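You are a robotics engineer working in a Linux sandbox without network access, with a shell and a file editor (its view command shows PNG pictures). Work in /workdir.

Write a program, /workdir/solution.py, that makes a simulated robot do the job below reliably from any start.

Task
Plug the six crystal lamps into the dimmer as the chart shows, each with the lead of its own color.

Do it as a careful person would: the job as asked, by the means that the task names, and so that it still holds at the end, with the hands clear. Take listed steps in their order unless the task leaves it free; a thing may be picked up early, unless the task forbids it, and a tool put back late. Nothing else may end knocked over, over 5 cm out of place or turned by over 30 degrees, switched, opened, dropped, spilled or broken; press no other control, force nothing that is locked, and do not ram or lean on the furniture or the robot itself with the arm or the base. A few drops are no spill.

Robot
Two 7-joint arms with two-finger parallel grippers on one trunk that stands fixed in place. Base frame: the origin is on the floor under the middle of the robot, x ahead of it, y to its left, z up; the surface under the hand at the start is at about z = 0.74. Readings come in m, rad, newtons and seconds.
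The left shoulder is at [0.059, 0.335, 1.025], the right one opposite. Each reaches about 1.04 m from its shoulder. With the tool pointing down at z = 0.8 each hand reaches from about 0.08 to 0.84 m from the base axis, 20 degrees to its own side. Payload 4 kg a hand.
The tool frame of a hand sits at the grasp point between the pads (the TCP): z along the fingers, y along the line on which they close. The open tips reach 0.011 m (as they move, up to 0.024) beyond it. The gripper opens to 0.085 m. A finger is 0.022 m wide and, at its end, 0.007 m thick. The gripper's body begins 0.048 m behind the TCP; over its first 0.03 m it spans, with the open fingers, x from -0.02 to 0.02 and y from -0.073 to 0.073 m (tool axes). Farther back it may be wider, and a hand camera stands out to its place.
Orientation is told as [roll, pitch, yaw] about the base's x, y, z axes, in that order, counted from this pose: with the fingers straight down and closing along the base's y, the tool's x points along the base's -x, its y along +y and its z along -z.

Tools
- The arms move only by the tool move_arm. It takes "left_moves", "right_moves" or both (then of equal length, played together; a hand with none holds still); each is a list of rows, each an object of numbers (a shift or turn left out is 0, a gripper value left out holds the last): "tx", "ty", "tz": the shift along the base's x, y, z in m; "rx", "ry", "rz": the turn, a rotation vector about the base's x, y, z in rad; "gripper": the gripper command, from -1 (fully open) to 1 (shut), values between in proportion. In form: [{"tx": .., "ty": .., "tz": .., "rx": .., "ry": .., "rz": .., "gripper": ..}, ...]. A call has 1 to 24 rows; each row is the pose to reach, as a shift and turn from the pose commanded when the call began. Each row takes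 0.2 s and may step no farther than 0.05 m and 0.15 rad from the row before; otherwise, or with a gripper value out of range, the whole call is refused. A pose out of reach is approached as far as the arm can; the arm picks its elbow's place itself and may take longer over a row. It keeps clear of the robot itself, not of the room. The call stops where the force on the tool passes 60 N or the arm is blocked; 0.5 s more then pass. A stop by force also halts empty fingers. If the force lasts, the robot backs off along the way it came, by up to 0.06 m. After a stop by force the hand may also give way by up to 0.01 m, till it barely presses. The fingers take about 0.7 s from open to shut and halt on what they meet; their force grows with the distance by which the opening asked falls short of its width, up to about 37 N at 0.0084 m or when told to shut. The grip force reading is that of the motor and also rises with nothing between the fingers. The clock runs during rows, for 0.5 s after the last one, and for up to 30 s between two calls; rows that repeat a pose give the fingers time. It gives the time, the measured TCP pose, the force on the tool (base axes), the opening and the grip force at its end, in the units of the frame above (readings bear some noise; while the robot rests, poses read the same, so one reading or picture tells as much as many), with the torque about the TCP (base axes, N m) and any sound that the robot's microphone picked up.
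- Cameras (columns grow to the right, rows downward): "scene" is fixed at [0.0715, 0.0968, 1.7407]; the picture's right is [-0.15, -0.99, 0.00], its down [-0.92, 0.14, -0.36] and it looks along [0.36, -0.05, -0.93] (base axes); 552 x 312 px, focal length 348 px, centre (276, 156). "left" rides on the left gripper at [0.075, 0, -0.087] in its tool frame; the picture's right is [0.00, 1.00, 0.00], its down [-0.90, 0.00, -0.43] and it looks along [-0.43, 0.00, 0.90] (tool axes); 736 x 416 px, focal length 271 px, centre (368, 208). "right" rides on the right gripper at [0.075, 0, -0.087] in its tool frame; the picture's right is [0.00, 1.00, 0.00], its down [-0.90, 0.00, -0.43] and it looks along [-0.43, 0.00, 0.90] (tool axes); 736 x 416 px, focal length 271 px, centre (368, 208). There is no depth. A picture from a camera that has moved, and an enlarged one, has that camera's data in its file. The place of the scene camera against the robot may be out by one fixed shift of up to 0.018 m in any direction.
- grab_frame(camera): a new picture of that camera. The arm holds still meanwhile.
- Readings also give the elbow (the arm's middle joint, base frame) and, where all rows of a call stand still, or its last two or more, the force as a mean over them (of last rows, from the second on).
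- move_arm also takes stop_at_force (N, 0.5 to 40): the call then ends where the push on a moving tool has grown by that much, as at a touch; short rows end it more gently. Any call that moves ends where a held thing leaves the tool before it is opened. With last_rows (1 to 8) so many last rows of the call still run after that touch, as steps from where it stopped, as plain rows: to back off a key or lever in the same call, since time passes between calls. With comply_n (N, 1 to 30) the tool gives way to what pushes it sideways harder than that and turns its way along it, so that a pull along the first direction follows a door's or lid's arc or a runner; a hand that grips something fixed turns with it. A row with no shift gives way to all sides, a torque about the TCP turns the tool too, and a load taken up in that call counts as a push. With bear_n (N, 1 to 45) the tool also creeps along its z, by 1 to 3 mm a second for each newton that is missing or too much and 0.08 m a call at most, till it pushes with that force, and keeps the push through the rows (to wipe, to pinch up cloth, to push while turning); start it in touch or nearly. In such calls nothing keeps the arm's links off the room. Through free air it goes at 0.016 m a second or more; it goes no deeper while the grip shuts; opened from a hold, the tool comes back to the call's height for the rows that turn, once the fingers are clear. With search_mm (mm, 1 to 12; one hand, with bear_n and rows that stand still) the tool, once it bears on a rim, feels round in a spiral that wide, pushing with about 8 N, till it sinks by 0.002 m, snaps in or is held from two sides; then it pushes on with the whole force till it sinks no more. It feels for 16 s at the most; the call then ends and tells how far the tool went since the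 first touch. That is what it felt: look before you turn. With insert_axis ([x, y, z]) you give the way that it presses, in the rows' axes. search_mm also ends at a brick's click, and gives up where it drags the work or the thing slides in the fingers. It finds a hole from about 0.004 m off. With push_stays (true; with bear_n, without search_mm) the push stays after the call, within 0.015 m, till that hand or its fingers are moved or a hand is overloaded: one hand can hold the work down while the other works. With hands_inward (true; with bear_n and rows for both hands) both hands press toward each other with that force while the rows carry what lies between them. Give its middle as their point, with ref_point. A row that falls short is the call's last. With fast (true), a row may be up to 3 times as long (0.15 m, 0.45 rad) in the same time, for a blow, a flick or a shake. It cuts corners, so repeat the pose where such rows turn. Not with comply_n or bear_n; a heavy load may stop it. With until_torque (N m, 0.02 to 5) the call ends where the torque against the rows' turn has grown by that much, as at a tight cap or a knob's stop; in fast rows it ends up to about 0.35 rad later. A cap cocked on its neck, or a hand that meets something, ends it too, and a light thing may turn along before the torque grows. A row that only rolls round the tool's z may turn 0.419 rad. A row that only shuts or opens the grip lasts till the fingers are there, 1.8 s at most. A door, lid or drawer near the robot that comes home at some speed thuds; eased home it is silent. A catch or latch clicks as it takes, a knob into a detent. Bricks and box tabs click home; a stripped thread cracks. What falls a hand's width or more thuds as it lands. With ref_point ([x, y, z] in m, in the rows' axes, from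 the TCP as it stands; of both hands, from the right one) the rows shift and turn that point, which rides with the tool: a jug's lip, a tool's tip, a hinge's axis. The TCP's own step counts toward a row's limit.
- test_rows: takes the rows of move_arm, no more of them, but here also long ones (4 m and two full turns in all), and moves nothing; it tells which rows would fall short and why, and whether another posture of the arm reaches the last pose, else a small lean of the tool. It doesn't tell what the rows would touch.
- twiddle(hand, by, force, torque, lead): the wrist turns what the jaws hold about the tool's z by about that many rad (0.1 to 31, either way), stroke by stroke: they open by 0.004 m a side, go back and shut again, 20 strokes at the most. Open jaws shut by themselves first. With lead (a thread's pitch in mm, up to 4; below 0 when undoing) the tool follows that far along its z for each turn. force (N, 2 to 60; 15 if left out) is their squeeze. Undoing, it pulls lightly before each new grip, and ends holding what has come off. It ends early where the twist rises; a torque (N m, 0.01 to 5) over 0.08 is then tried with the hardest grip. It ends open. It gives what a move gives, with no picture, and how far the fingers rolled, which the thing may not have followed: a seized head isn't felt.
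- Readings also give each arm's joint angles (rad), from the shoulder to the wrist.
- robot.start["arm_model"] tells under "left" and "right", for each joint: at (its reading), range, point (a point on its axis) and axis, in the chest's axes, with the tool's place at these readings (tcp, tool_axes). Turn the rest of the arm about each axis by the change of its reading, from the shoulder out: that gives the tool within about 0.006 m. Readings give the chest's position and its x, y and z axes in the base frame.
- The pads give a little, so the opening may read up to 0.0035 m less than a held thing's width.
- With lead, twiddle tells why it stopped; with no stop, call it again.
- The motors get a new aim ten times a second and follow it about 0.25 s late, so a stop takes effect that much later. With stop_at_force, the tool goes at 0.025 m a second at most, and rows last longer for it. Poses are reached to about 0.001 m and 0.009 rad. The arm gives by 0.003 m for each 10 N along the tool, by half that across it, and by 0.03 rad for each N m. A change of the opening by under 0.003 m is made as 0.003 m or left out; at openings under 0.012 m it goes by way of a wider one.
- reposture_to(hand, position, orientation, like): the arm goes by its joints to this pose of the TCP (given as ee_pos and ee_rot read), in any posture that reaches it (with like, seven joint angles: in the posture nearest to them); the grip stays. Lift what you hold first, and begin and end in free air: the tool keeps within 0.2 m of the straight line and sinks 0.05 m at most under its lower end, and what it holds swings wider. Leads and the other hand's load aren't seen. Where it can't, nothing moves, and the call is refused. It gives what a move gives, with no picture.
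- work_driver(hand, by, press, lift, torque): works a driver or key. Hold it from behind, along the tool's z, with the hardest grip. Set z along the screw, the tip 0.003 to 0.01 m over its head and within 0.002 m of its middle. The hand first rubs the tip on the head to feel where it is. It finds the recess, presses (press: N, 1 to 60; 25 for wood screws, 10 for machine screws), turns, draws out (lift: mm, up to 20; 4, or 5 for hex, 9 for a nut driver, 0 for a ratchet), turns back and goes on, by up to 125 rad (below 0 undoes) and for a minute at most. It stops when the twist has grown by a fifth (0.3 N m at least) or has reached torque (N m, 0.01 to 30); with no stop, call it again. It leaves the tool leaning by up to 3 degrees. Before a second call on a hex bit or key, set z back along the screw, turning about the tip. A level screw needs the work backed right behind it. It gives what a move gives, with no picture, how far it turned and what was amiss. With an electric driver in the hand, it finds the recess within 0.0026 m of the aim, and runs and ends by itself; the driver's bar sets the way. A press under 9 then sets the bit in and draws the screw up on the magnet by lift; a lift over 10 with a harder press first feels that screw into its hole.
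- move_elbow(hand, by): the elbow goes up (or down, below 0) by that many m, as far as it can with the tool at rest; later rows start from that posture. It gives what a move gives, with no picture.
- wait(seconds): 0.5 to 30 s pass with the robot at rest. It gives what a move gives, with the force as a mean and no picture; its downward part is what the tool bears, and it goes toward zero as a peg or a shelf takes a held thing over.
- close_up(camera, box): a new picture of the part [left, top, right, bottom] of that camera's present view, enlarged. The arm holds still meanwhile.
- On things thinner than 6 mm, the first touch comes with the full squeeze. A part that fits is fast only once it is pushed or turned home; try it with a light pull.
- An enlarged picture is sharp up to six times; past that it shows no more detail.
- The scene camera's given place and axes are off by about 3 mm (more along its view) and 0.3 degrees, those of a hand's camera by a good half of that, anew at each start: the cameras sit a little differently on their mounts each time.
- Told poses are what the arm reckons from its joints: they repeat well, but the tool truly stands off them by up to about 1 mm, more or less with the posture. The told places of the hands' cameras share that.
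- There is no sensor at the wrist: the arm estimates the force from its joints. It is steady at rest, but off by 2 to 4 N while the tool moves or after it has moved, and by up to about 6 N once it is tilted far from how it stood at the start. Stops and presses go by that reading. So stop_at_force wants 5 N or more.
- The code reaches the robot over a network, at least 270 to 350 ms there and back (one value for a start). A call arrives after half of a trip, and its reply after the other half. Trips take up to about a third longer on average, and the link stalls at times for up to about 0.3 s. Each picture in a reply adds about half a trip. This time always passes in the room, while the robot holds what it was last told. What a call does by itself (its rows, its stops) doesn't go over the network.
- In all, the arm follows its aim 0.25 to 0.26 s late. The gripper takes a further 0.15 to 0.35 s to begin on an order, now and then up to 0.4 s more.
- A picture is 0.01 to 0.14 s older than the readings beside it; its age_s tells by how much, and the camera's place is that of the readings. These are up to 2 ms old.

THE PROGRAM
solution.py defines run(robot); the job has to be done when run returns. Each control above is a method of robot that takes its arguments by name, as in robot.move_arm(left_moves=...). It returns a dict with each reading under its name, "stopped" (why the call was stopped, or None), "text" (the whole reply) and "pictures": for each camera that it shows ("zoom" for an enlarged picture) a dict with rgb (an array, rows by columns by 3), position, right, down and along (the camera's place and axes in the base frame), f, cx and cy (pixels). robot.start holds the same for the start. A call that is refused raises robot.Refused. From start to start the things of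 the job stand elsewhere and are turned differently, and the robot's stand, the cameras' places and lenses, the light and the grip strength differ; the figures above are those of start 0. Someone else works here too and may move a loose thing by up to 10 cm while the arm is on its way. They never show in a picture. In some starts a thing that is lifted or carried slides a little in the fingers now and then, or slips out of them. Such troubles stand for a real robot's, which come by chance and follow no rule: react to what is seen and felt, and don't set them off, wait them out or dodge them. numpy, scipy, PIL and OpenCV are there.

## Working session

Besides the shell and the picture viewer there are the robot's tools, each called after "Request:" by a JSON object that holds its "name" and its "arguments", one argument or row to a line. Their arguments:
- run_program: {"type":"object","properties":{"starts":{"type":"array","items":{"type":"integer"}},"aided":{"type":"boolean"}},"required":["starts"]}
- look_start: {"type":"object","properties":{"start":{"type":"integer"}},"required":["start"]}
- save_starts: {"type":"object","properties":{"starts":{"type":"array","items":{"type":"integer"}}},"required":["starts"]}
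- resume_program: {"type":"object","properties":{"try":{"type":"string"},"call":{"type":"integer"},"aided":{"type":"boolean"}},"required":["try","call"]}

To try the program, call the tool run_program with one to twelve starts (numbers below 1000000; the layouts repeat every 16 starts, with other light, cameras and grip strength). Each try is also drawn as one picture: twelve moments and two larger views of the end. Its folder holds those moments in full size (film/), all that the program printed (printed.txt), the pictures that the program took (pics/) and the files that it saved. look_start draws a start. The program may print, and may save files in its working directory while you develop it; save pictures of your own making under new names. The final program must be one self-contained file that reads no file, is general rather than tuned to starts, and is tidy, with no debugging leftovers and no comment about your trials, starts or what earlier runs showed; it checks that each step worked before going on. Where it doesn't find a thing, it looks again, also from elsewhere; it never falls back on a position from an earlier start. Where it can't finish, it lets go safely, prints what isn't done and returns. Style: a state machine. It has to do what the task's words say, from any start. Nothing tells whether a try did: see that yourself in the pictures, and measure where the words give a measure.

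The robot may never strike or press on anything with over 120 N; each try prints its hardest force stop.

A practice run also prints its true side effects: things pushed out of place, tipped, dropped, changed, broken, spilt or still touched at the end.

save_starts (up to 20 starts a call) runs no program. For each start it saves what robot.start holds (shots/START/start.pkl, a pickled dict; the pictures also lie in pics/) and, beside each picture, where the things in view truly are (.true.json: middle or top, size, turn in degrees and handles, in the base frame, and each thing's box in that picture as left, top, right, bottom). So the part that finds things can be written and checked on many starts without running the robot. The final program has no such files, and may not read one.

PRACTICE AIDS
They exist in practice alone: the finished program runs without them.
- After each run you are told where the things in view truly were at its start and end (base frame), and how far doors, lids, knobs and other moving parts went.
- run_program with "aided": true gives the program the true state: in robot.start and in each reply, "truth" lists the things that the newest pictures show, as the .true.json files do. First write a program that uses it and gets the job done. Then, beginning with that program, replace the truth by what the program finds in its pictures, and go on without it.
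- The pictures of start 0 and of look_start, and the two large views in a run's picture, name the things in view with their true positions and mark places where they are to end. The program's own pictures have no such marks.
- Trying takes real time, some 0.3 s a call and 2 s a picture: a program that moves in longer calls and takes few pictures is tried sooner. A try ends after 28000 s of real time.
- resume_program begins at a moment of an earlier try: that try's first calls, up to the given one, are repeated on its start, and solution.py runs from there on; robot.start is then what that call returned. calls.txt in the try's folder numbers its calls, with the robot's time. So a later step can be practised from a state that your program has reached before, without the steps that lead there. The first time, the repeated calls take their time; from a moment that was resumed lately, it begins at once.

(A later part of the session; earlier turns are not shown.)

View /workdir/v/hands.png

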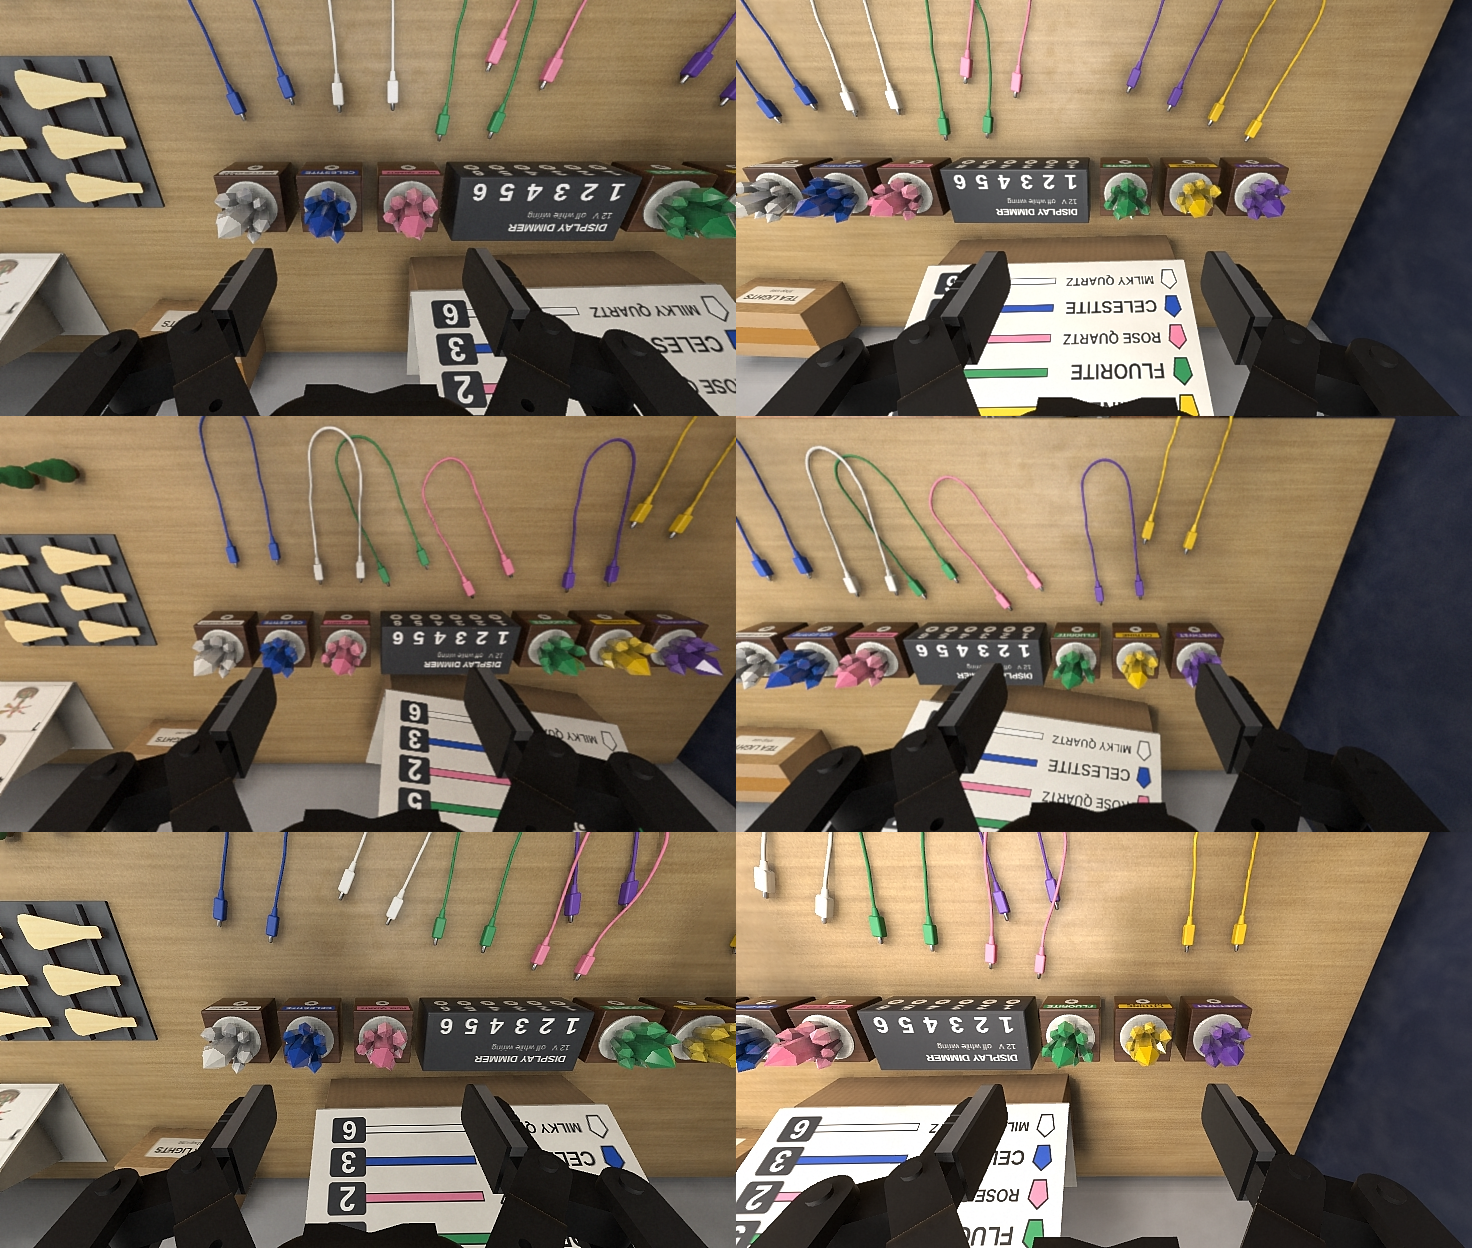

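```bash
cd /workdir; cat > explore_lib.py <<'EOF'
import numpy as np, pickle, time
from scipy.spatial.transform import Rotation as Rot
R0=np.diag([-1.,1.,-1.])
def rot(rpy): return Rot.from_euler('xyz',rpy).as_matrix()@R0
class X:
    def __init__(s,robot):
        s.r=robot; s.last=robot.start; s.log=[]
        s.cmd={h:(np.array(s.last[h+'_ee_pos']),rot(s.last[h+'_ee_rot'])) for h in('left','right')}
    def sync(s,h): s.cmd[h]=(np.array(s.last[h+'_ee_pos']),rot(s.last[h+'_ee_rot']))
    def note(s,r,tag=''):
        s.last=r if 'left_ee_pos' in r else s.last
        s.log.append((tag,r)); return r
    def go(s,h,p,R=None,g=None,step=0.045,hold=0,**kw):
        p=np.array(p,float)
        while True:
            p0,Ra=s.cmd[h]; Rb=Ra if R is None else R
            rv=Rot.from_matrix(Rb@Ra.T).as_rotvec(); d=p-p0
            n=max(1,int(np.ceil(max(np.linalg.norm(d)/step,np.linalg.norm(rv)/0.14))))
            m=min(n,24-hold); rows=[]
            for i in list(range(1,m+1))+[m]*hold:
                f=i/n; row=dict(zip(('tx','ty','tz','rx','ry','rz'),map(float,np.r_[d*f,rv*f])))
                if g is not None: row['gripper']=g
                rows.append(row)
            r=s.note(s.r.move_arm(**{h+'_moves':rows},**kw),'go')
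            s.cmd[h]=(p0+d*m/n,Rot.from_rotvec(rv*m/n).as_matrix()@Ra)
            print('go',h,np.round(p,4),'->',r[h+'_ee_pos'],r[h+'_ee_rot'],'F',r[h+'_ft_force'],'gap',r[h+'_finger_gap'],r[h+'_finger_force'],'stop',r['stopped'],list(r['pictures']),'t',r['time'],'wall',round(time.time()%10000,1))
            if r['stopped']: s.sync(h); return r
            if m==n: return r
    def save(s,name='log.pkl'): pickle.dump(s.log,open(name,'wb'))
EOF
cat explore_lib.py - > solution.py <<'EOF'
def run(robot):
    x=X(robot)
    import os; print(os.getcwd(), os.listdir('.'), [m for m in dir(robot) if m[0]!='_'])
    r=x.go('right',[0.40,-0.30,1.05],rot([0,-0.5,0])); print(r['text'])
    x.note(robot.grab_frame(camera='right'))
    x.go('left',[0.45,0.05,0.95],rot([0,-0.9,0]))
    r=x.note(robot.grab_frame(camera='left')); print(r['text'], list(r))
    x.go('left',[0.47,0.03,0.82],rot([0,-0.5,0]))
    x.note(robot.grab_frame(camera='left'))
    r=x.note(robot.close_up(camera='left',box=[268,120,468,240])); print(r['text'],{k:(v if k!='rgb' else v.shape) for k,v in r['pictures']['zoom'].items()})
    x.go('left',[0.47,0.25,0.82],rot([0,-0.5,0]))
    x.note(robot.grab_frame(camera='left'))
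    x.go('left',[0.47,0.33,0.79],rot([0,-0.5,0]),g=0.5)
    x.note(robot.grab_frame(camera='left'))
    x.go('right',[0.47,-0.2,0.82],rot([0,-0.5,0]))
    x.note(robot.grab_frame(camera='right'))
    x.save()
EOF
```

```text
(no output)
```

Request:
{"name": "run_program", "arguments": {
  "starts": [0],
  "aided": true
}}

```text
start 0: the program ran to its end; ended at 16 s after 13 calls; force stops 0; side effects: none; picture: runs/002_start0/film.png
truly, at the start (base frame, m): yellow lead middle [0.375, 0.312, 0.743]; yellow plug middle [0.468, 0.383, 0.746], turned -69.0 degrees; yellow plug middle [0.492, 0.32, 0.746], turned -69.0 degrees; purple lead middle [0.259, 0.116, 0.741]; purple plug middle [0.377, 0.117, 0.747], turned -106.0 degrees; purple plug middle [0.358, 0.052, 0.746], turned -106.0 degrees; pink lead middle [0.365, 0.099, 0.743]; pink plug middle [0.483, 0.097, 0.746], turned -107.0 degrees; pink plug middle [0.462, 0.032, 0.746], turned -108.0 degrees; green lead middle [0.37, -0.08, 0.743]; green plug middle [0.474, -0.135, 0.746], turned -101.0 degrees; green plug middle [0.488, -0.068, 0.746], turned -101.0 degrees; white lead middle [0.273, -0.199, 0.742]; white plug middle [0.39, -0.203, 0.746], turned -75.0 degrees; white plug middle [0.373, -0.138, 0.746], turned -75.0 degrees; blue lead middle [0.377, -0.352, 0.743]
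truly, at the end (base frame, m): yellow lead middle [0.375, 0.312, 0.743]; yellow plug middle [0.468, 0.383, 0.746], turned -69.0 degrees; yellow plug middle [0.492, 0.32, 0.746], turned -69.0 degrees; purple lead middle [0.259, 0.116, 0.741]; purple plug middle [0.377, 0.117, 0.747], turned -106.0 degrees; purple plug middle [0.358, 0.052, 0.746], turned -106.0 degrees; pink lead middle [0.365, 0.099, 0.743]; pink plug middle [0.483, 0.097, 0.746], turned -107.0 degrees; pink plug middle [0.462, 0.032, 0.746], turned -108.0 degrees; green lead middle [0.37, -0.08, 0.743]; green plug middle [0.474, -0.135, 0.746], turned -101.0 degrees; green plug middle [0.488, -0.068, 0.746], turned -101.0 degrees; white lead middle [0.273, -0.199, 0.742]; white plug middle [0.39, -0.203, 0.746], turned -75.0 degrees; white plug middle [0.373, -0.138, 0.746], turned -75.0 degrees; blue lead middle [0.377, -0.352, 0.743]
/workdir/runs/002_start0 ['.link', 'solution.py', 'printed.txt', 'pics'] ['Refused', 'start']
go right [ 0.4  -0.3   1.05] -> [0.3996, -0.2994, 1.0499] [0.001, -0.498, 0.002] F [-1.5, 1.3, 3.4] gap 0.0851 0.1 stop None [] t 1.5 wall 1319.5
time: 1.5
left_ee_pos: [0.5056, 0.2007, 1.0483]
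left_ee_rot: [0.0, 0.0, 0.0]
left_ft_force: [1.3, 0.7, -1.0]
left_moment: [-0.12, 0.23, 0.11]
left_finger_gap: 0.0851
left_finger_force: 0.0
left_joint angles: [-0.171, 0.471, -0.731, 1.361, 0.311, 1.424, 2.592]
left_elbow: [0.243, 0.3691, 1.4022]
right_ee_pos: [0.3996, -0.2994, 1.0499]
right_ee_rot: [0.001, -0.498, 0.002]
right_ft_force: [-1.5, 1.3, 3.4]
right_moment: [-0.11, -0.28, -0.28]
right_finger_gap: 0.0851
right_finger_force: 0.1
right_joint angles: [-1.48, 0.543, -2.194, 2.152, 0.881, 1.065, 2.091]
right_elbow: [0.0639, -0.543, 1.3881]
right joints allow a turn about the tool's z of: [6.109, -1.571]
chest position: [-0.0001, -0.0, 1.0247]
chest axes: [[1.0, -0.0001, 0.0], [0.0001, 1.0, 0.0], [0.0, 0.0, 1.0]]
go left [0.45 0.05 0.95] -> [0.4501, 0.0493, 0.9496] [-0.005, -0.9, 0.007] F [4.4, -1.1, 1.0] gap 0.0851 0.1 stop None [] t 5.1 wall 1321.4
taken ['stopped', 'text', 'taken', 'truth', 'pictures']
go left [0.47 0.03 0.82] -> [0.4703, 0.03, 0.8193] [0.004, -0.501, 0.0] F [1.9, 1.1, -1.2] gap 0.0851 0.1 stop None [] t 7.1 wall 1322.8
3.47 times; it has an f, cx and cy of its own {'position': array([0.3622, 0.0304, 0.8597]), 'right': array([9.0e-04, 1.0e+00, 2.8e-03]), 'down': array([ 0.5847, -0.0028,  0.8113]), 'along': array([ 0.8113,  0.0009, -0.5847]), 'f': 938.5, 'cx': 368.0, 'cy': 305.1, 'age_s': 0.106, 'rgb': (416, 736, 3)}
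go left [0.47 0.25 0.82] -> [0.4687, 0.25, 0.8201] [0.0, -0.501, 0.0] F [3.2, -1.8, -0.1] gap 0.0851 0.1 stop None [] t 10.1 wall 1324.7
go left [0.47 0.33 0.79] -> [0.4695, 0.3293, 0.79] [-0.002, -0.496, 0.0] F [1.9, 0.8, -0.5] gap 0.0217 0.0 stop None [] t 12.4 wall 1326.0
go right [ 0.47 -0.2   0.82] -> [0.4699, -0.2, 0.8201] [0.0, -0.503, 0.002] F [-0.2, -0.1, 2.1] gap 0.0851 0.0 stop None [] t 15.2 wall 1327.5
```

```bash
cd /workdir; ls -R runs/002_start0 | head -80; cat runs/002_start0/calls.txt | cut -c1-200
```

```text
runs/002_start0:
calls.txt
film
film.png
log.pkl
pics
printed.txt
solution.py

runs/002_start0/film:
00_0s.png
01_0s.png
02_5s.png
03_5s.png
04_5s.png
05_10s.png
06_10s.png
07_15s.png
08_15s.png
09_15s.png
10_16s.png
11_16s.png

runs/002_start0/pics:
000_left.json
000_left.png
000_right.json
000_right.png
000_scene.json
000_scene.png
002_right.json
002_right.png
005_left.json
005_left.png
007_left.json
007_left.png
008_zoom.json
008_zoom.png
011_left.json
011_left.png
013_left.json
013_left.png
016_right.json
016_right.png
1 1.5 s move_arm
2 1.8 s grab_frame
3 5.1 s move_arm
4 5.4 s grab_frame
5 7.1 s move_arm
6 7.5 s grab_frame
7 8.0 s close_up
8 10.1 s move_arm
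9 10.4 s grab_frame
10 12.4 s move_arm
11 12.7 s grab_frame
12 15.2 s move_arm
13 15.6 s grab_frame
```

```bash
cd /workdir; cat > mont.py <<'EOF'
import sys,cv2,numpy as np
def mont(files,out,cols=2,w=736,label=True):
    ims=[]
    for f in files:
        im=cv2.imread(f) if isinstance(f,str) else f
        h=int(round(w*416/736)); sc=min(w/im.shape[1],h/im.shape[0])
        im2=cv2.resize(im,None,fx=sc,fy=sc,interpolation=cv2.INTER_AREA if sc<1 else cv2.INTER_CUBIC)
        c=np.zeros((h,w,3),np.uint8); c[:im2.shape[0],:im2.shape[1]]=im2[:h,:w]
        if label and isinstance(f,str): cv2.putText(c,f.split('/')[-1][:-4],(4,16),0,0.5,(0,255,255),1)
        ims.append(c)
    while len(ims)%cols: ims.append(np.zeros_like(ims[0]))
    cv2.imwrite(out,np.vstack([np.hstack(ims[i:i+cols]) for i in range(0,len(ims),cols)]))
if __name__=='__main__':
    mont(sys.argv[4:],sys.argv[1],int(sys.argv[2]),int(sys.argv[3]))
EOF
P=runs/002_start0/pics; python3 mont.py v/m.png 2 736 $P/005_left.png $P/007_left.png $P/008_zoom.png $P/011_left.png $P/013_left.png $P/016_right.png
```

```text
(no output)
```

View /workdir/v/m.png

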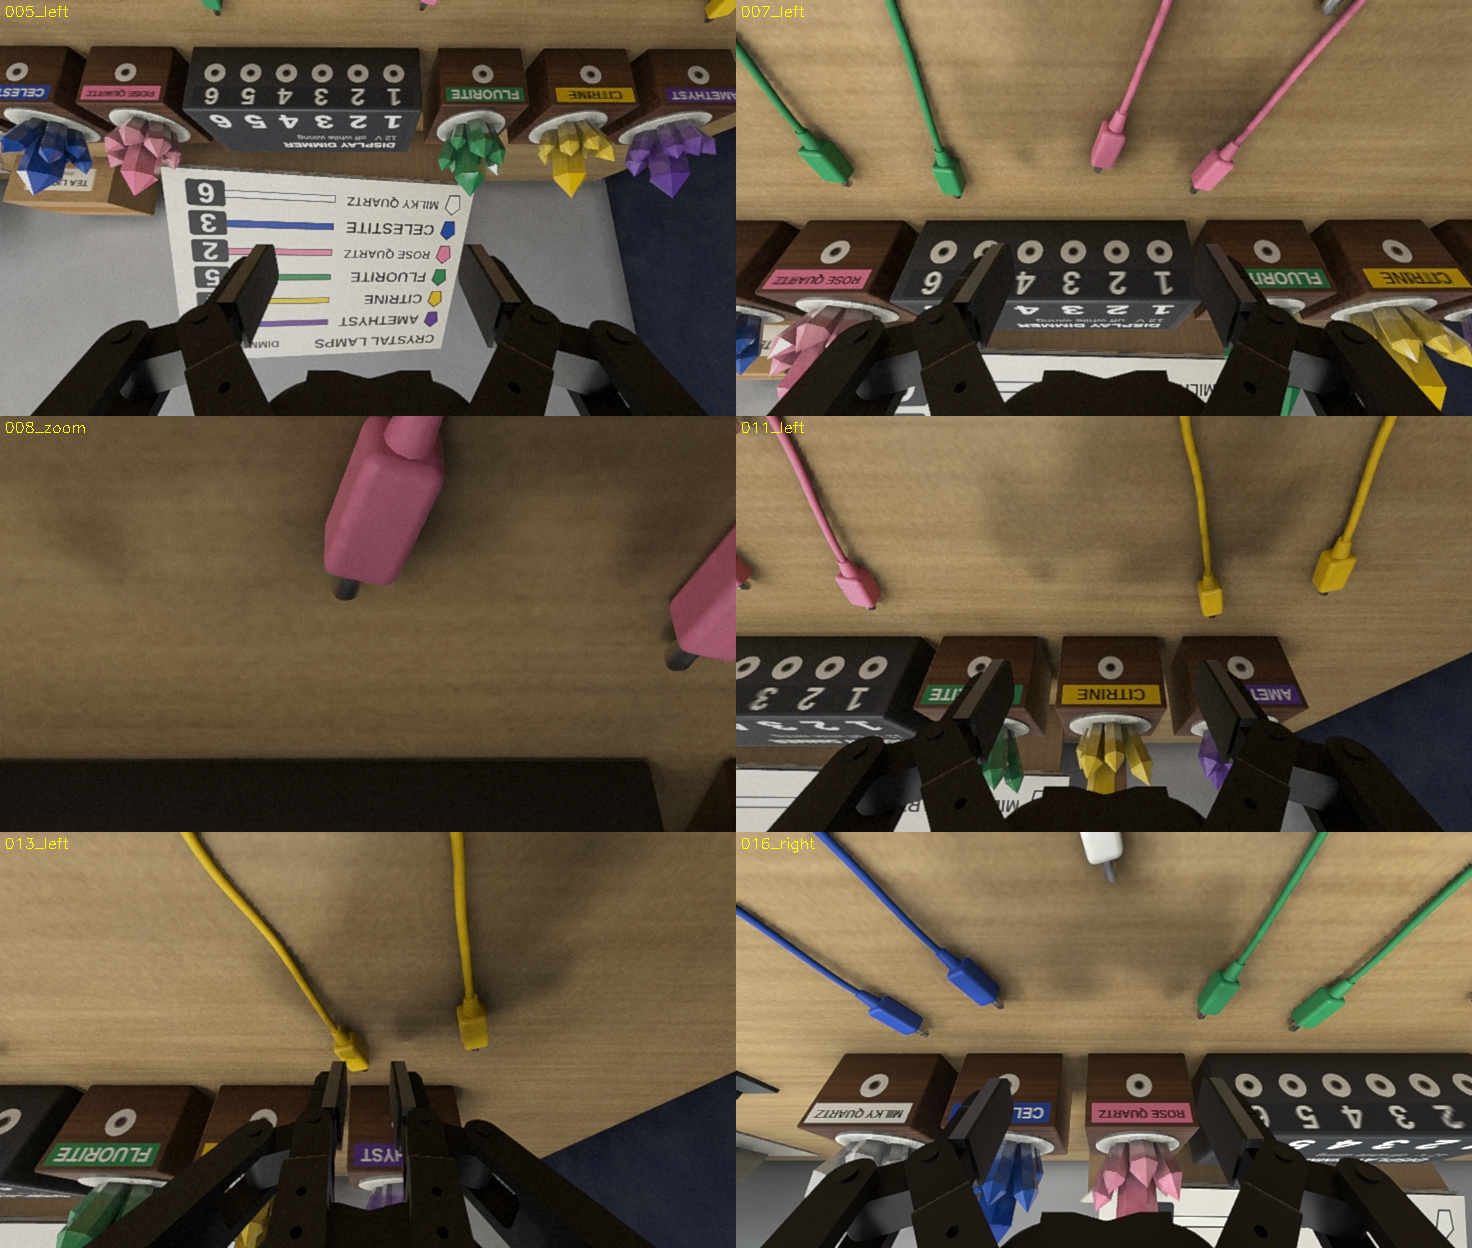

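```bash
cd /workdir; cat > ana.py <<'EOF'
import pickle,numpy as np,cv2,json
def load(run): return pickle.load(open(f'{run}/log.pkl','rb'))
def pics(log): return [p for t,r in log for c,p in r.get('pictures',{}).items()]
def pic(path):
    p=json.load(open(path+'.json')); p={k:(np.array(v) if isinstance(v,list) else v) for k,v in p.items()}
    p['rgb']=cv2.imread(path+'.png')[:,:,::-1].copy(); return p
def ray(p,u,v):
    d=p['along']+p['right']*(u-p['cx'])/p['f']+p['down']*(v-p['cy'])/p['f']; return d/np.linalg.norm(d)
def proj(p,X):
    d=np.asarray(X)-p['position']; z=d@p['along']
    return np.stack([p['cx']+p['f']*(d@p['right'])/z,p['cy']+p['f']*(d@p['down'])/z],-1)
def tri(obs):
    A=np.zeros((3,3));b=np.zeros(3)
    for p,u,v in obs:
        d=ray(p,u,v);M=np.eye(3)-np.outer(d,d);A+=M;b+=M@p['position']
    X=np.linalg.solve(A,b); return X,[np.round(proj(p,X)-[u,v],1).tolist() for p,u,v in obs]
def rect(p,o,a,b,w,h,res):
    i,j=np.meshgrid(np.arange(w),np.arange(h))
    X=np.array(o)+i[...,None]*res*np.array(a)+j[...,None]*res*np.array(b)
    uv=proj(p,X).astype(np.float32)
    return cv2.remap(p['rgb'],uv[...,0]-.5,uv[...,1]-.5,cv2.INTER_CUBIC)
EOF
python3 -c "
from ana import *
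P='runs/002_start0/pics/'
a,b,c,d,e=[pic(P+n) for n in ['005_left','007_left','011_left','013_left','016_right']]
print('p1',tri([(a,394,73),(b,1158-736,251),(c,873-736,667-416)]))
print('p2',tri([(a,358,73),(b,1116-736,251),(c,830-736,667-416)]))
print('p6',tri([(a,215,73),(b,945-736,251),(e,1247-736,1085-832)]))
print('fl',tri([(a,483,73),(b,1268-736,251),(c,983-736,667-416),(d,120,1122-832)]))
print('ci',tri([(a,591,73),(b,1397-736,251),(c,1110-736,667-416)]))
print('am',tri([(a,699,73),(c,1237-736,667-416)]))
print('ro',tri([(a,125,72),(b,837-736,251),(e,1139-736,1085-832)]))
L=load('runs/002_start0')
for t,r in L:
    if 'truth' in r: print(t,[x['name'] for x in r['truth']] if isinstance(r['truth'],list) else r['truth'])
"
```

```text
p1 (array([0.55027301, 0.07258771, 0.76509401]), [[-0.9, -1.4], [0.8, 0.4], [0.6, 1.1]])
p2 (array([0.54988863, 0.03982256, 0.76530358]), [[-0.5, -1.6], [0.1, 0.6], [0.6, 1.2]])
p6 (array([ 0.54978107, -0.09105765,  0.7664778 ]), [[0.3, -1.1], [-0.5, 2.4], [-0.4, -1.1]])
fl (array([0.54993619, 0.15602516, 0.76517733]), [[0.6, -1.3], [-0.3, 0.0], [-1.4, 0.8], [1.8, 0.4]])
ci (array([0.54991452, 0.25502869, 0.76539467]), [[0.0, -0.7], [-0.1, -0.1], [0.2, 0.9]])
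am (array([0.54777363, 0.3515315 , 0.76668124]), [[-0.2, -0.8], [0.5, 1.0]])
ro (array([ 0.54976913, -0.17373784,  0.76617831]), [[0.4, -0.7], [-0.9, 2.3], [-0.3, -1.5]])
go ['yellow lead', 'yellow plug', 'yellow plug', 'purple lead', 'purple plug', 'purple plug', 'pink lead', 'pink plug', 'pink plug', 'green lead', 'green plug', 'green plug', 'white lead', 'white plug', 'white plug', 'blue lead']
 ['yellow lead', 'yellow plug', 'yellow plug', 'purple lead', 'purple plug', 'purple plug', 'pink lead', 'pink plug', 'pink plug', 'green lead', 'green plug', 'green plug', 'white lead', 'white plug', 'white plug', 'blue lead']
go ['yellow lead', 'yellow plug', 'yellow plug', 'purple lead', 'purple plug', 'purple plug', 'pink lead', 'pink plug', 'pink plug', 'green lead', 'green plug', 'green plug', 'white lead', 'white plug', 'white plug', 'blue lead']
 ['yellow lead', 'yellow plug', 'yellow plug', 'purple lead', 'purple plug', 'purple plug', 'pink lead', 'pink plug', 'pink plug', 'green lead', 'green plug', 'green plug', 'white lead', 'white plug', 'white plug', 'blue lead']
go ['yellow lead', 'yellow plug', 'yellow plug', 'purple lead', 'purple plug', 'purple plug', 'pink lead', 'pink plug', 'pink plug', 'green lead', 'green plug', 'green plug', 'white lead', 'white plug', 'white plug', 'blue lead']
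 ['yellow lead', 'yellow plug', 'yellow plug', 'purple lead', 'purple plug', 'purple plug', 'pink lead', 'pink plug', 'pink plug', 'green lead', 'green plug', 'green plug', 'white lead', 'white plug', 'white plug', 'blue lead']
 ['yellow lead', 'yellow plug', 'yellow plug', 'purple lead', 'purple plug', 'purple plug', 'pink lead', 'pink plug', 'pink plug', 'green lead', 'green plug', 'green plug', 'white lead', 'white plug', 'white plug', 'blue lead']
go ['yellow lead', 'yellow plug', 'yellow plug', 'purple lead', 'purple plug', 'purple plug', 'pink lead', 'pink plug', 'pink plug', 'green lead', 'green plug', 'green plug', 'white lead', 'white plug', 'white plug', 'blue lead']
 ['yellow lead', 'yellow plug', 'yellow plug', 'purple lead', 'purple plug', 'purple plug', 'pink lead', 'pink plug', 'pink plug', 'green lead', 'green plug', 'green plug', 'white lead', 'white plug', 'white plug', 'blue lead']
go ['yellow lead', 'yellow plug', 'yellow plug', 'purple lead', 'purple plug', 'purple plug', 'pink lead', 'pink plug', 'pink plug', 'green lead', 'green plug', 'green plug', 'white lead', 'white plug', 'white plug', 'blue lead']
 ['yellow lead', 'yellow plug', 'yellow plug', 'purple lead', 'purple plug', 'purple plug', 'pink lead', 'pink plug', 'pink plug', 'green lead', 'green plug', 'green plug', 'white lead', 'white plug', 'white plug', 'blue lead']
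go ['yellow lead', 'yellow plug', 'yellow plug', 'purple lead', 'purple plug', 'purple plug', 'pink lead', 'pink plug', 'pink plug', 'green lead', 'green plug', 'green plug', 'white lead', 'white plug', 'white plug', 'blue lead']
 ['yellow lead', 'yellow plug', 'yellow plug', 'purple lead', 'purple plug', 'purple plug', 'pink lead', 'pink plug', 'pink plug', 'green lead', 'green plug', 'green plug', 'white lead', 'white plug', 'white plug', 'blue lead']
```

```bash
cd /workdir; cat explore_lib.py - > solution.py <<'EOF'
def run(robot):
    x=X(robot)
    T=[t for t in robot.start['truth'] if t['name']=='yellow plug'][1]
    c=np.array(T['centre']); yaw=np.radians(T['yaw']+90)
    x.go('left',[0.47,0.32,0.86],rot([0,0.44,0]))
    x.note(robot.grab_frame(camera='left'))
    x.note(robot.close_up(camera='left',box=[268,140,508,276]))
    tilt=-0.44
    R=rot([0,tilt,yaw]); a=np.array([np.cos(yaw),np.sin(yaw),0])
    tip=c.copy(); tip[2]=0.74+0.011*np.sin(-tilt)+0.002
    tip-=a*0.001
    tcp=tip-R[:,2]*0.024
    x.go('left',tcp+[0,0,0.03],R,g=0.3)
    x.note(robot.grab_frame(camera='left'))
    x.go('left',tcp,R,stop_at_force=8)
    x.note(robot.grab_frame(camera='left'))
    r=x.go('left',tcp,R,g=1)
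    x.note(robot.grab_frame(camera='left'))
    x.go('left',tcp+[0,0,0.02],R)
    r=x.note(robot.grab_frame(camera='left')); print([t for t in r['truth'] if t['name']=='yellow plug'])
    x.note(robot.close_up(camera='left',box=[268,140,468,300]))
    R2=rot([0,tilt,0]); off=R2@R.T@(c-tcp)
    s=np.array([0.55,0.255,0.765])
    x.go('left',s-[0.035,0,0]-off,R2)
    r=x.note(robot.grab_frame(camera='left')); print([t for t in r['truth'] if t['name']=='yellow plug'])
    x.note(robot.close_up(camera='left',box=[268,140,468,300]))
    x.note(robot.grab_frame(camera='scene'))
    r=x.go('left',s-[0.005,0,0]-off,R2,stop_at_force=10);print(r['text'])
    r=x.note(robot.grab_frame(camera='left')); print([t for t in r['truth'] if t['name']=='yellow plug'])
    x.save()
EOF
```

```text
(no output)
```

Request:
{"name": "run_program", "arguments": {
  "starts": [0],
  "aided": true
}}

```text
start 0: the program ran to its end; ended at 18 s after 18 calls; force stops 0; side effects: yellow lead b is still touched; picture: runs/003_start0/film.png
truly, at the start (base frame, m): yellow lead middle [0.375, 0.312, 0.743]; yellow plug middle [0.468, 0.383, 0.746], turned -69.0 degrees; yellow plug middle [0.492, 0.32, 0.746], turned -69.0 degrees; purple lead middle [0.259, 0.116, 0.741]; purple plug middle [0.377, 0.117, 0.747], turned -106.0 degrees; purple plug middle [0.358, 0.052, 0.746], turned -106.0 degrees; pink lead middle [0.365, 0.099, 0.743]; pink plug middle [0.483, 0.097, 0.746], turned -107.0 degrees; pink plug middle [0.462, 0.032, 0.746], turned -108.0 degrees; green lead middle [0.37, -0.08, 0.743]; green plug middle [0.474, -0.135, 0.746], turned -101.0 degrees; green plug middle [0.488, -0.068, 0.746], turned -101.0 degrees; white lead middle [0.273,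 -0.199, 0.742]; white plug middle [0.39, -0.203, 0.746], turned -75.0 degrees; white plug middle [0.373, -0.138, 0.746], turned -75.0 degrees; blue lead middle [0.377, -0.352, 0.743]
truly, at the end (base frame, m): yellow lead middle [0.391, 0.291, 0.747]; yellow plug middle [0.468, 0.383, 0.746], turned -69.0 degrees; yellow plug middle [0.524, 0.255, 0.765], turned -90.0 degrees; purple lead middle [0.259, 0.116, 0.741]; purple plug middle [0.377, 0.117, 0.747], turned -106.0 degrees; purple plug middle [0.358, 0.052, 0.746], turned -106.0 degrees; pink lead middle [0.365, 0.099, 0.743]; pink plug middle [0.483, 0.097, 0.746], turned -107.0 degrees; pink plug middle [0.462, 0.032, 0.746], turned -108.0 degrees; green lead middle [0.37, -0.08, 0.743]; green plug middle [0.474, -0.135, 0.746], turned -101.0 degrees; green plug middle [0.488, -0.068, 0.746], turned -101.0 degrees; white lead middle [0.273, -0.199, 0.742]; white plug middle [0.39, -0.203, 0.746], turned -75.0 degrees; white plug middle [0.373, -0.138, 0.746], turned -75.0 degrees; blue lead middle [0.377, -0.352, 0.743]
.7683] [-0.005, -0.442, 0.367] F [1.9, 1.7, -0.3] gap 0.0129 37.2 stop None [] t 10.3 wall 1410.9
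go left [0.4815 0.316  0.7884] -> [0.4812, 0.3158, 0.7888] [-0.005, -0.44, 0.368] F [1.4, 0.7, -1.8] gap 0.0129 36.9 stop None [] t 11.8 wall 1412.6
[{'name': 'yellow plug', 'centre': [0.468, 0.383, 0.746], 'size': [0.013, 0.013, 0.046], 'yaw': -69.0, 'tilt': 90, 'foot_top_z': [0.74, 0.753]}, {'name': 'yellow plug', 'centre': [0.492, 0.32, 0.767], 'size': [0.013, 0.013, 0.046], 'yaw': -69.0, 'tilt': 90, 'foot_top_z': [0.76, 0.773]}]
go left [0.5038 0.255  0.7874] -> [0.5035, 0.2546, 0.7874] [0.002, -0.443, -0.003] F [0.6, 1.4, -0.7] gap 0.0129 37.4 stop None [] t 14.2 wall 1415.6
[{'name': 'yellow plug', 'centre': [0.468, 0.383, 0.746], 'size': [0.013, 0.013, 0.046], 'yaw': -69.0, 'tilt': 90, 'foot_top_z': [0.74, 0.753]}, {'name': 'yellow plug', 'centre': [0.515, 0.255, 0.766], 'size': [0.013, 0.013, 0.046], 'yaw': -90.0, 'tilt': 90, 'foot_top_z': [0.759, 0.772]}]
go left [0.5338 0.255  0.7874] -> [0.5128, 0.2553, 0.7864] [0.005, -0.436, -0.005] F [0.9, 0.8, 0.1] gap 0.0129 36.4 stop stopped in row 1 (left hand): the force on the tool changed by as much as was asked; the commanded pose now lies on the row's line, as far along as the tool got [] t 17.4 wall 1419.6
time: 17.4
left_ee_pos: [0.5128, 0.2553, 0.7864]
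left_ee_rot: [0.005, -0.436, -0.005]
left_ft_force: [0.9, 0.8, 0.1]
left_moment: [-0.17, 0.45, 0.03]
left_finger_gap: 0.0129
left_finger_force: 36.4
left_joint angles: [0.661, 0.677, 0.6, 2.258, 1.056, -0.293, 1.801]
left_elbow: [0.2739, 0.171, 1.3499]
right_ee_pos: [0.3991, -0.2284, 1.0989]
right_ee_rot: [0.0, -0.003, 0.0]
right_ft_force: [0.4, 0.7, 0.4]
right_moment: [-0.24, -0.08, -0.06]
right_finger_gap: 0.0851
right_finger_force: 0.0
right_joint angles: [-0.737, 0.476, -1.574, 1.559, 0.478, 1.581, 2.311]
right_elbow: [0.191, -0.4652, 1.402]
left joints allow a turn about the tool's z of: [1.571, -6.283]
chest position: [-0.0001, -0.0, 1.0247]
chest axes: [[1.0, 0.0, 0.0], [0.0, 1.0, 0.0], [0.0, 0.0, 1.0]]
stopped in row 1 (left hand): the force on the tool changed by as much as was asked; the commanded pose now lies on the row's line, as far along as the tool got
[{'name': 'yellow plug', 'centre': [0.468, 0.383, 0.746], 'size': [0.013, 0.013, 0.046], 'yaw': -69.0, 'tilt': 90, 'foot_top_z': [0.74, 0.753]}, {'name': 'yellow plug', 'centre': [0.524, 0.255, 0.765], 'size': [0.013, 0.013, 0.046], 'yaw': -90.0, 'tilt': 90, 'foot_top_z': [0.758, 0.771]}]
```

```bash
cd /workdir; P=runs/003_start0/pics; head -8 runs/003_start0/printed.txt | cut -c1-220; python3 mont.py v/m.png 3 600 $(ls $P/*.png | tail -n +4)
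```

```text
go left [0.47 0.32 0.86] -> [0.4697, 0.3194, 0.8598] [-0.005, 0.444, -0.004] F [0.1, -2.4, 0.6] gap 0.0851 0.0 stop None [] t 1.9 wall 1405.6
go left [0.4815 0.316  0.7984] -> [0.4807, 0.3152, 0.7983] [-0.009, -0.44, 0.368] F [2.4, 0.3, -1.6] gap 0.0301 0.1 stop None [] t 5.7 wall 1408.0
go left [0.4815 0.316  0.7684] -> [0.4814, 0.316, 0.768] [-0.005, -0.442, 0.367] F [1.9, 1.5, -0.5] gap 0.0301 0.1 stop None [] t 8.2 wall 1409.5
go left [0.4815 0.316  0.7684] -> [0.4815, 0.3159, 0.7683] [-0.005, -0.442, 0.367] F [1.9, 1.7, -0.3] gap 0.0129 37.2 stop None [] t 10.3 wall 1410.9
go left [0.4815 0.316  0.7884] -> [0.4812, 0.3158, 0.7888] [-0.005, -0.44, 0.368] F [1.4, 0.7, -1.8] gap 0.0129 36.9 stop None [] t 11.8 wall 1412.6
[{'name': 'yellow plug', 'centre': [0.468, 0.383, 0.746], 'size': [0.013, 0.013, 0.046], 'yaw': -69.0, 'tilt': 90, 'foot_top_z': [0.74, 0.753]}, {'name': 'yellow plug', 'centre': [0.492, 0.32, 0.767], 'size': [0.013, 0.0
go left [0.5038 0.255  0.7874] -> [0.5035, 0.2546, 0.7874] [0.002, -0.443, -0.003] F [0.6, 1.4, -0.7] gap 0.0129 37.4 stop None [] t 14.2 wall 1415.6
[{'name': 'yellow plug', 'centre': [0.468, 0.383, 0.746], 'size': [0.013, 0.013, 0.046], 'yaw': -69.0, 'tilt': 90, 'foot_top_z': [0.74, 0.753]}, {'name': 'yellow plug', 'centre': [0.515, 0.255, 0.766], 'size': [0.013, 0.
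```

View /workdir/v/m.png

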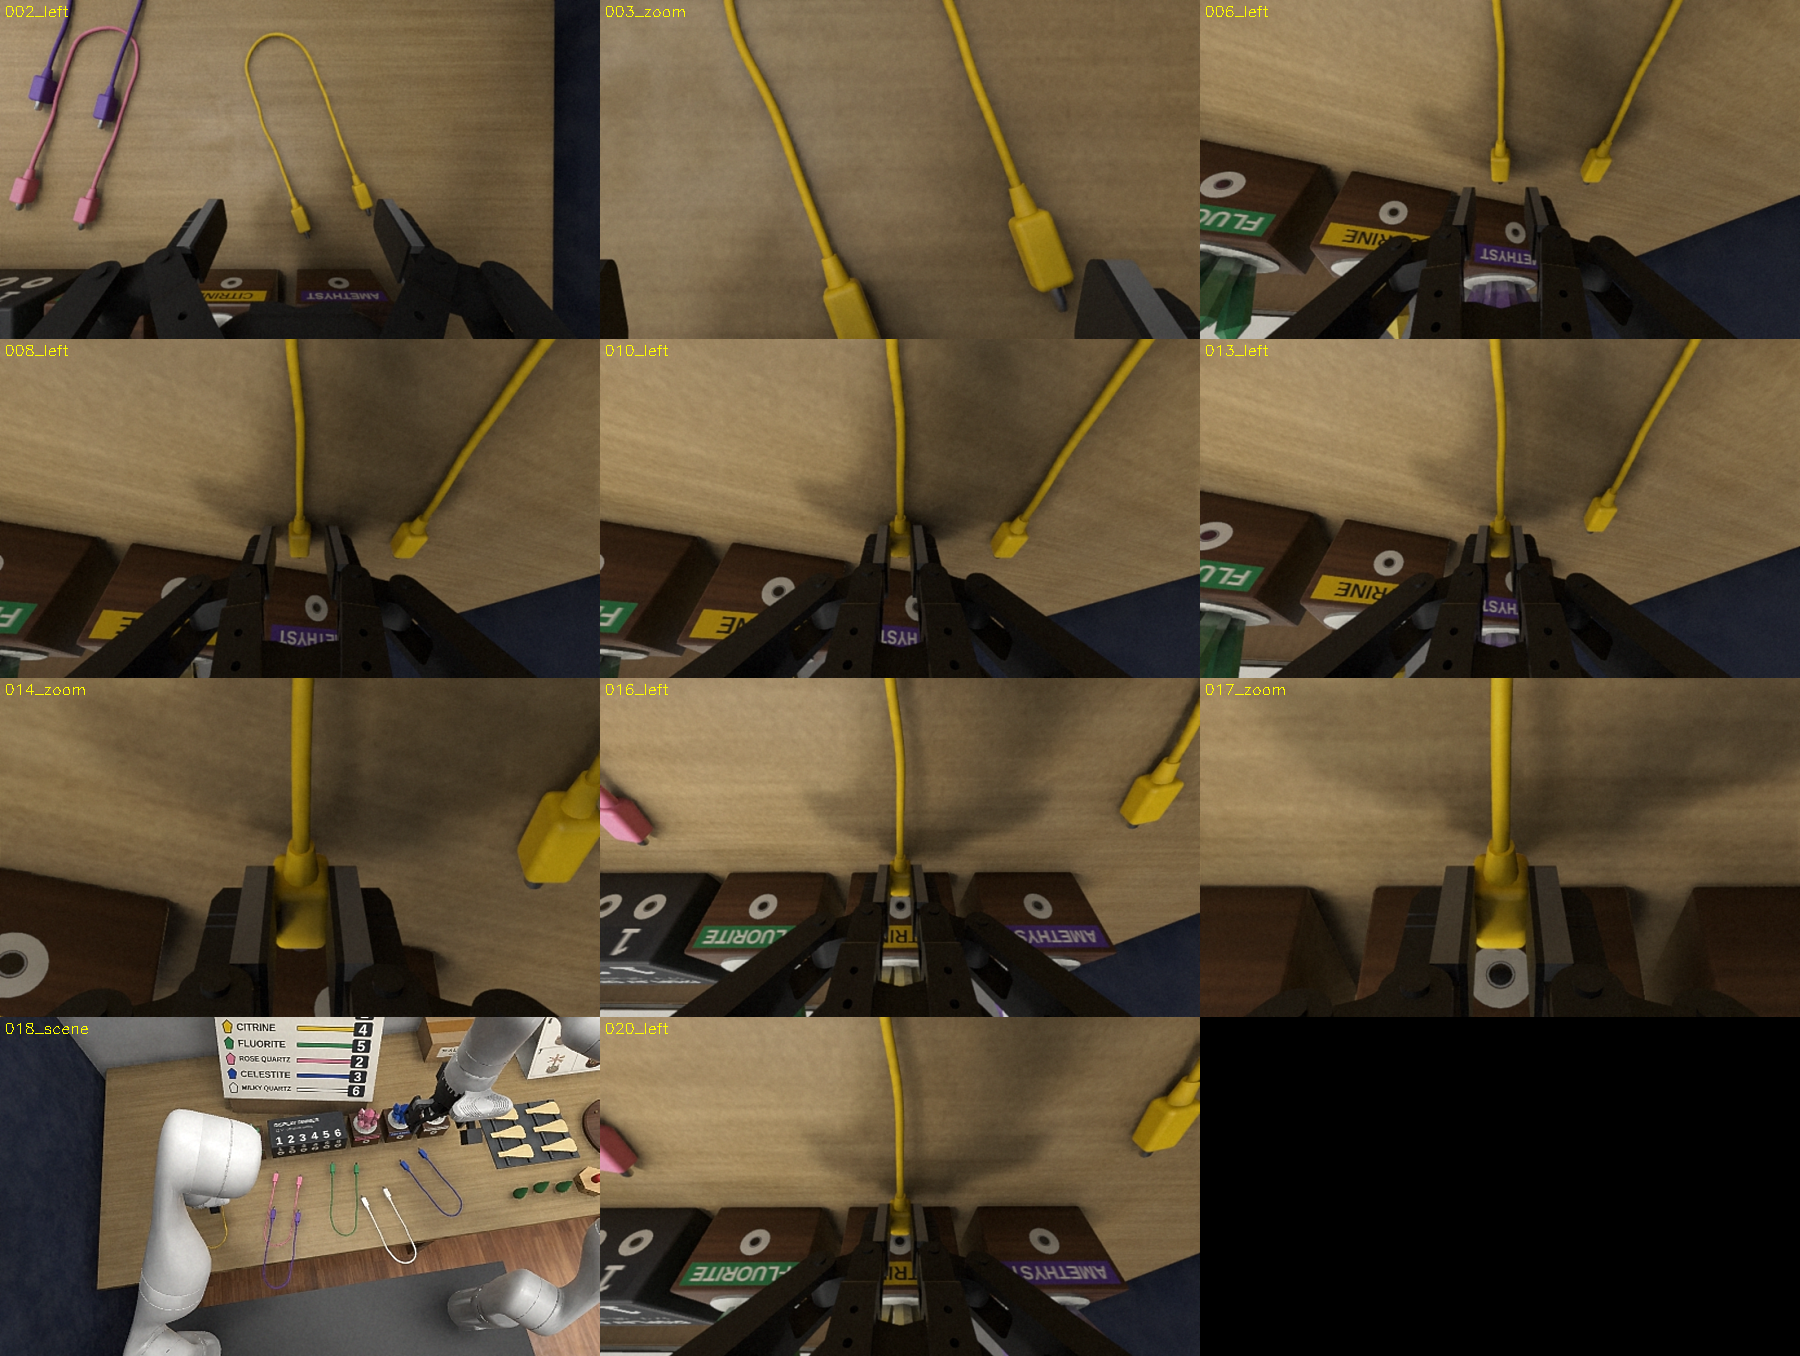

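```bash
cd /workdir; tail -5 runs/003_start0/calls.txt; python3 -c "
from ana import *
P='runs/003_start0/pics/'
z=pic(P+'003_zoom')
c=np.array([0.468,0.383,0.7465]);y=np.radians(21);a=np.array([np.cos(y),np.sin(y),0]);b=np.array([-np.sin(y),np.cos(y),0])
ims=[]
for dz in [0,0.005]:
    im=rect(z,c-a*0.04-b*0.015+[0,0,dz],a,b,800,300,0.0001)
    for i in range(0,800,50): cv2.line(im,(i,0),(i,20),(255,255,255),1); cv2.putText(im,str(i//10-40),(i+2,30),0,0.4,(255,255,255),1)
    for i in range(0,300,50): cv2.line(im,(0,i),(20,i),(255,255,255),1)
    ims.append(im)
cv2.imwrite('v/m.png',np.vstack(ims)[:,:,::-1])
"
cat explore_lib.py - > solution.py <<'EOF'
def run(robot):
    x=X(robot)
    p,R=x.cmd['left']
    p=np.array([0.5038,0.255,0.7874]); R=rot([0,-0.44,0])
    for d in [0.006,0.008,0.010,0.012,0.014,0.016,0.018,0.020,0.022,0.024,0.026]:
        r=x.go('left',p+[d,0,0],R,hold=2)
        print([t['centre'] for t in r['truth'] if t['name']=='yellow plug'][1], [l for l in r['text'].split('\n') if 'sound' in l or 'hear' in l])
        if abs(r['left_ft_force'][0])>35: break
        x.note(robot.grab_frame(camera='left'))
    print(r['text'])
    x.note(robot.close_up(camera='left',box=[268,140,468,300]))
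    x.go('left',p+[0.016,0,0],R,g=0.4)
    x.go('left',p+[0.01,0,0.04],R)
    x.note(robot.grab_frame(camera='left'))
    x.save()
EOF
```

```text
14 14.5 s grab_frame
15 15.0 s close_up
16 15.5 s grab_frame
17 17.4 s move_arm
18 17.8 s grab_frame
```

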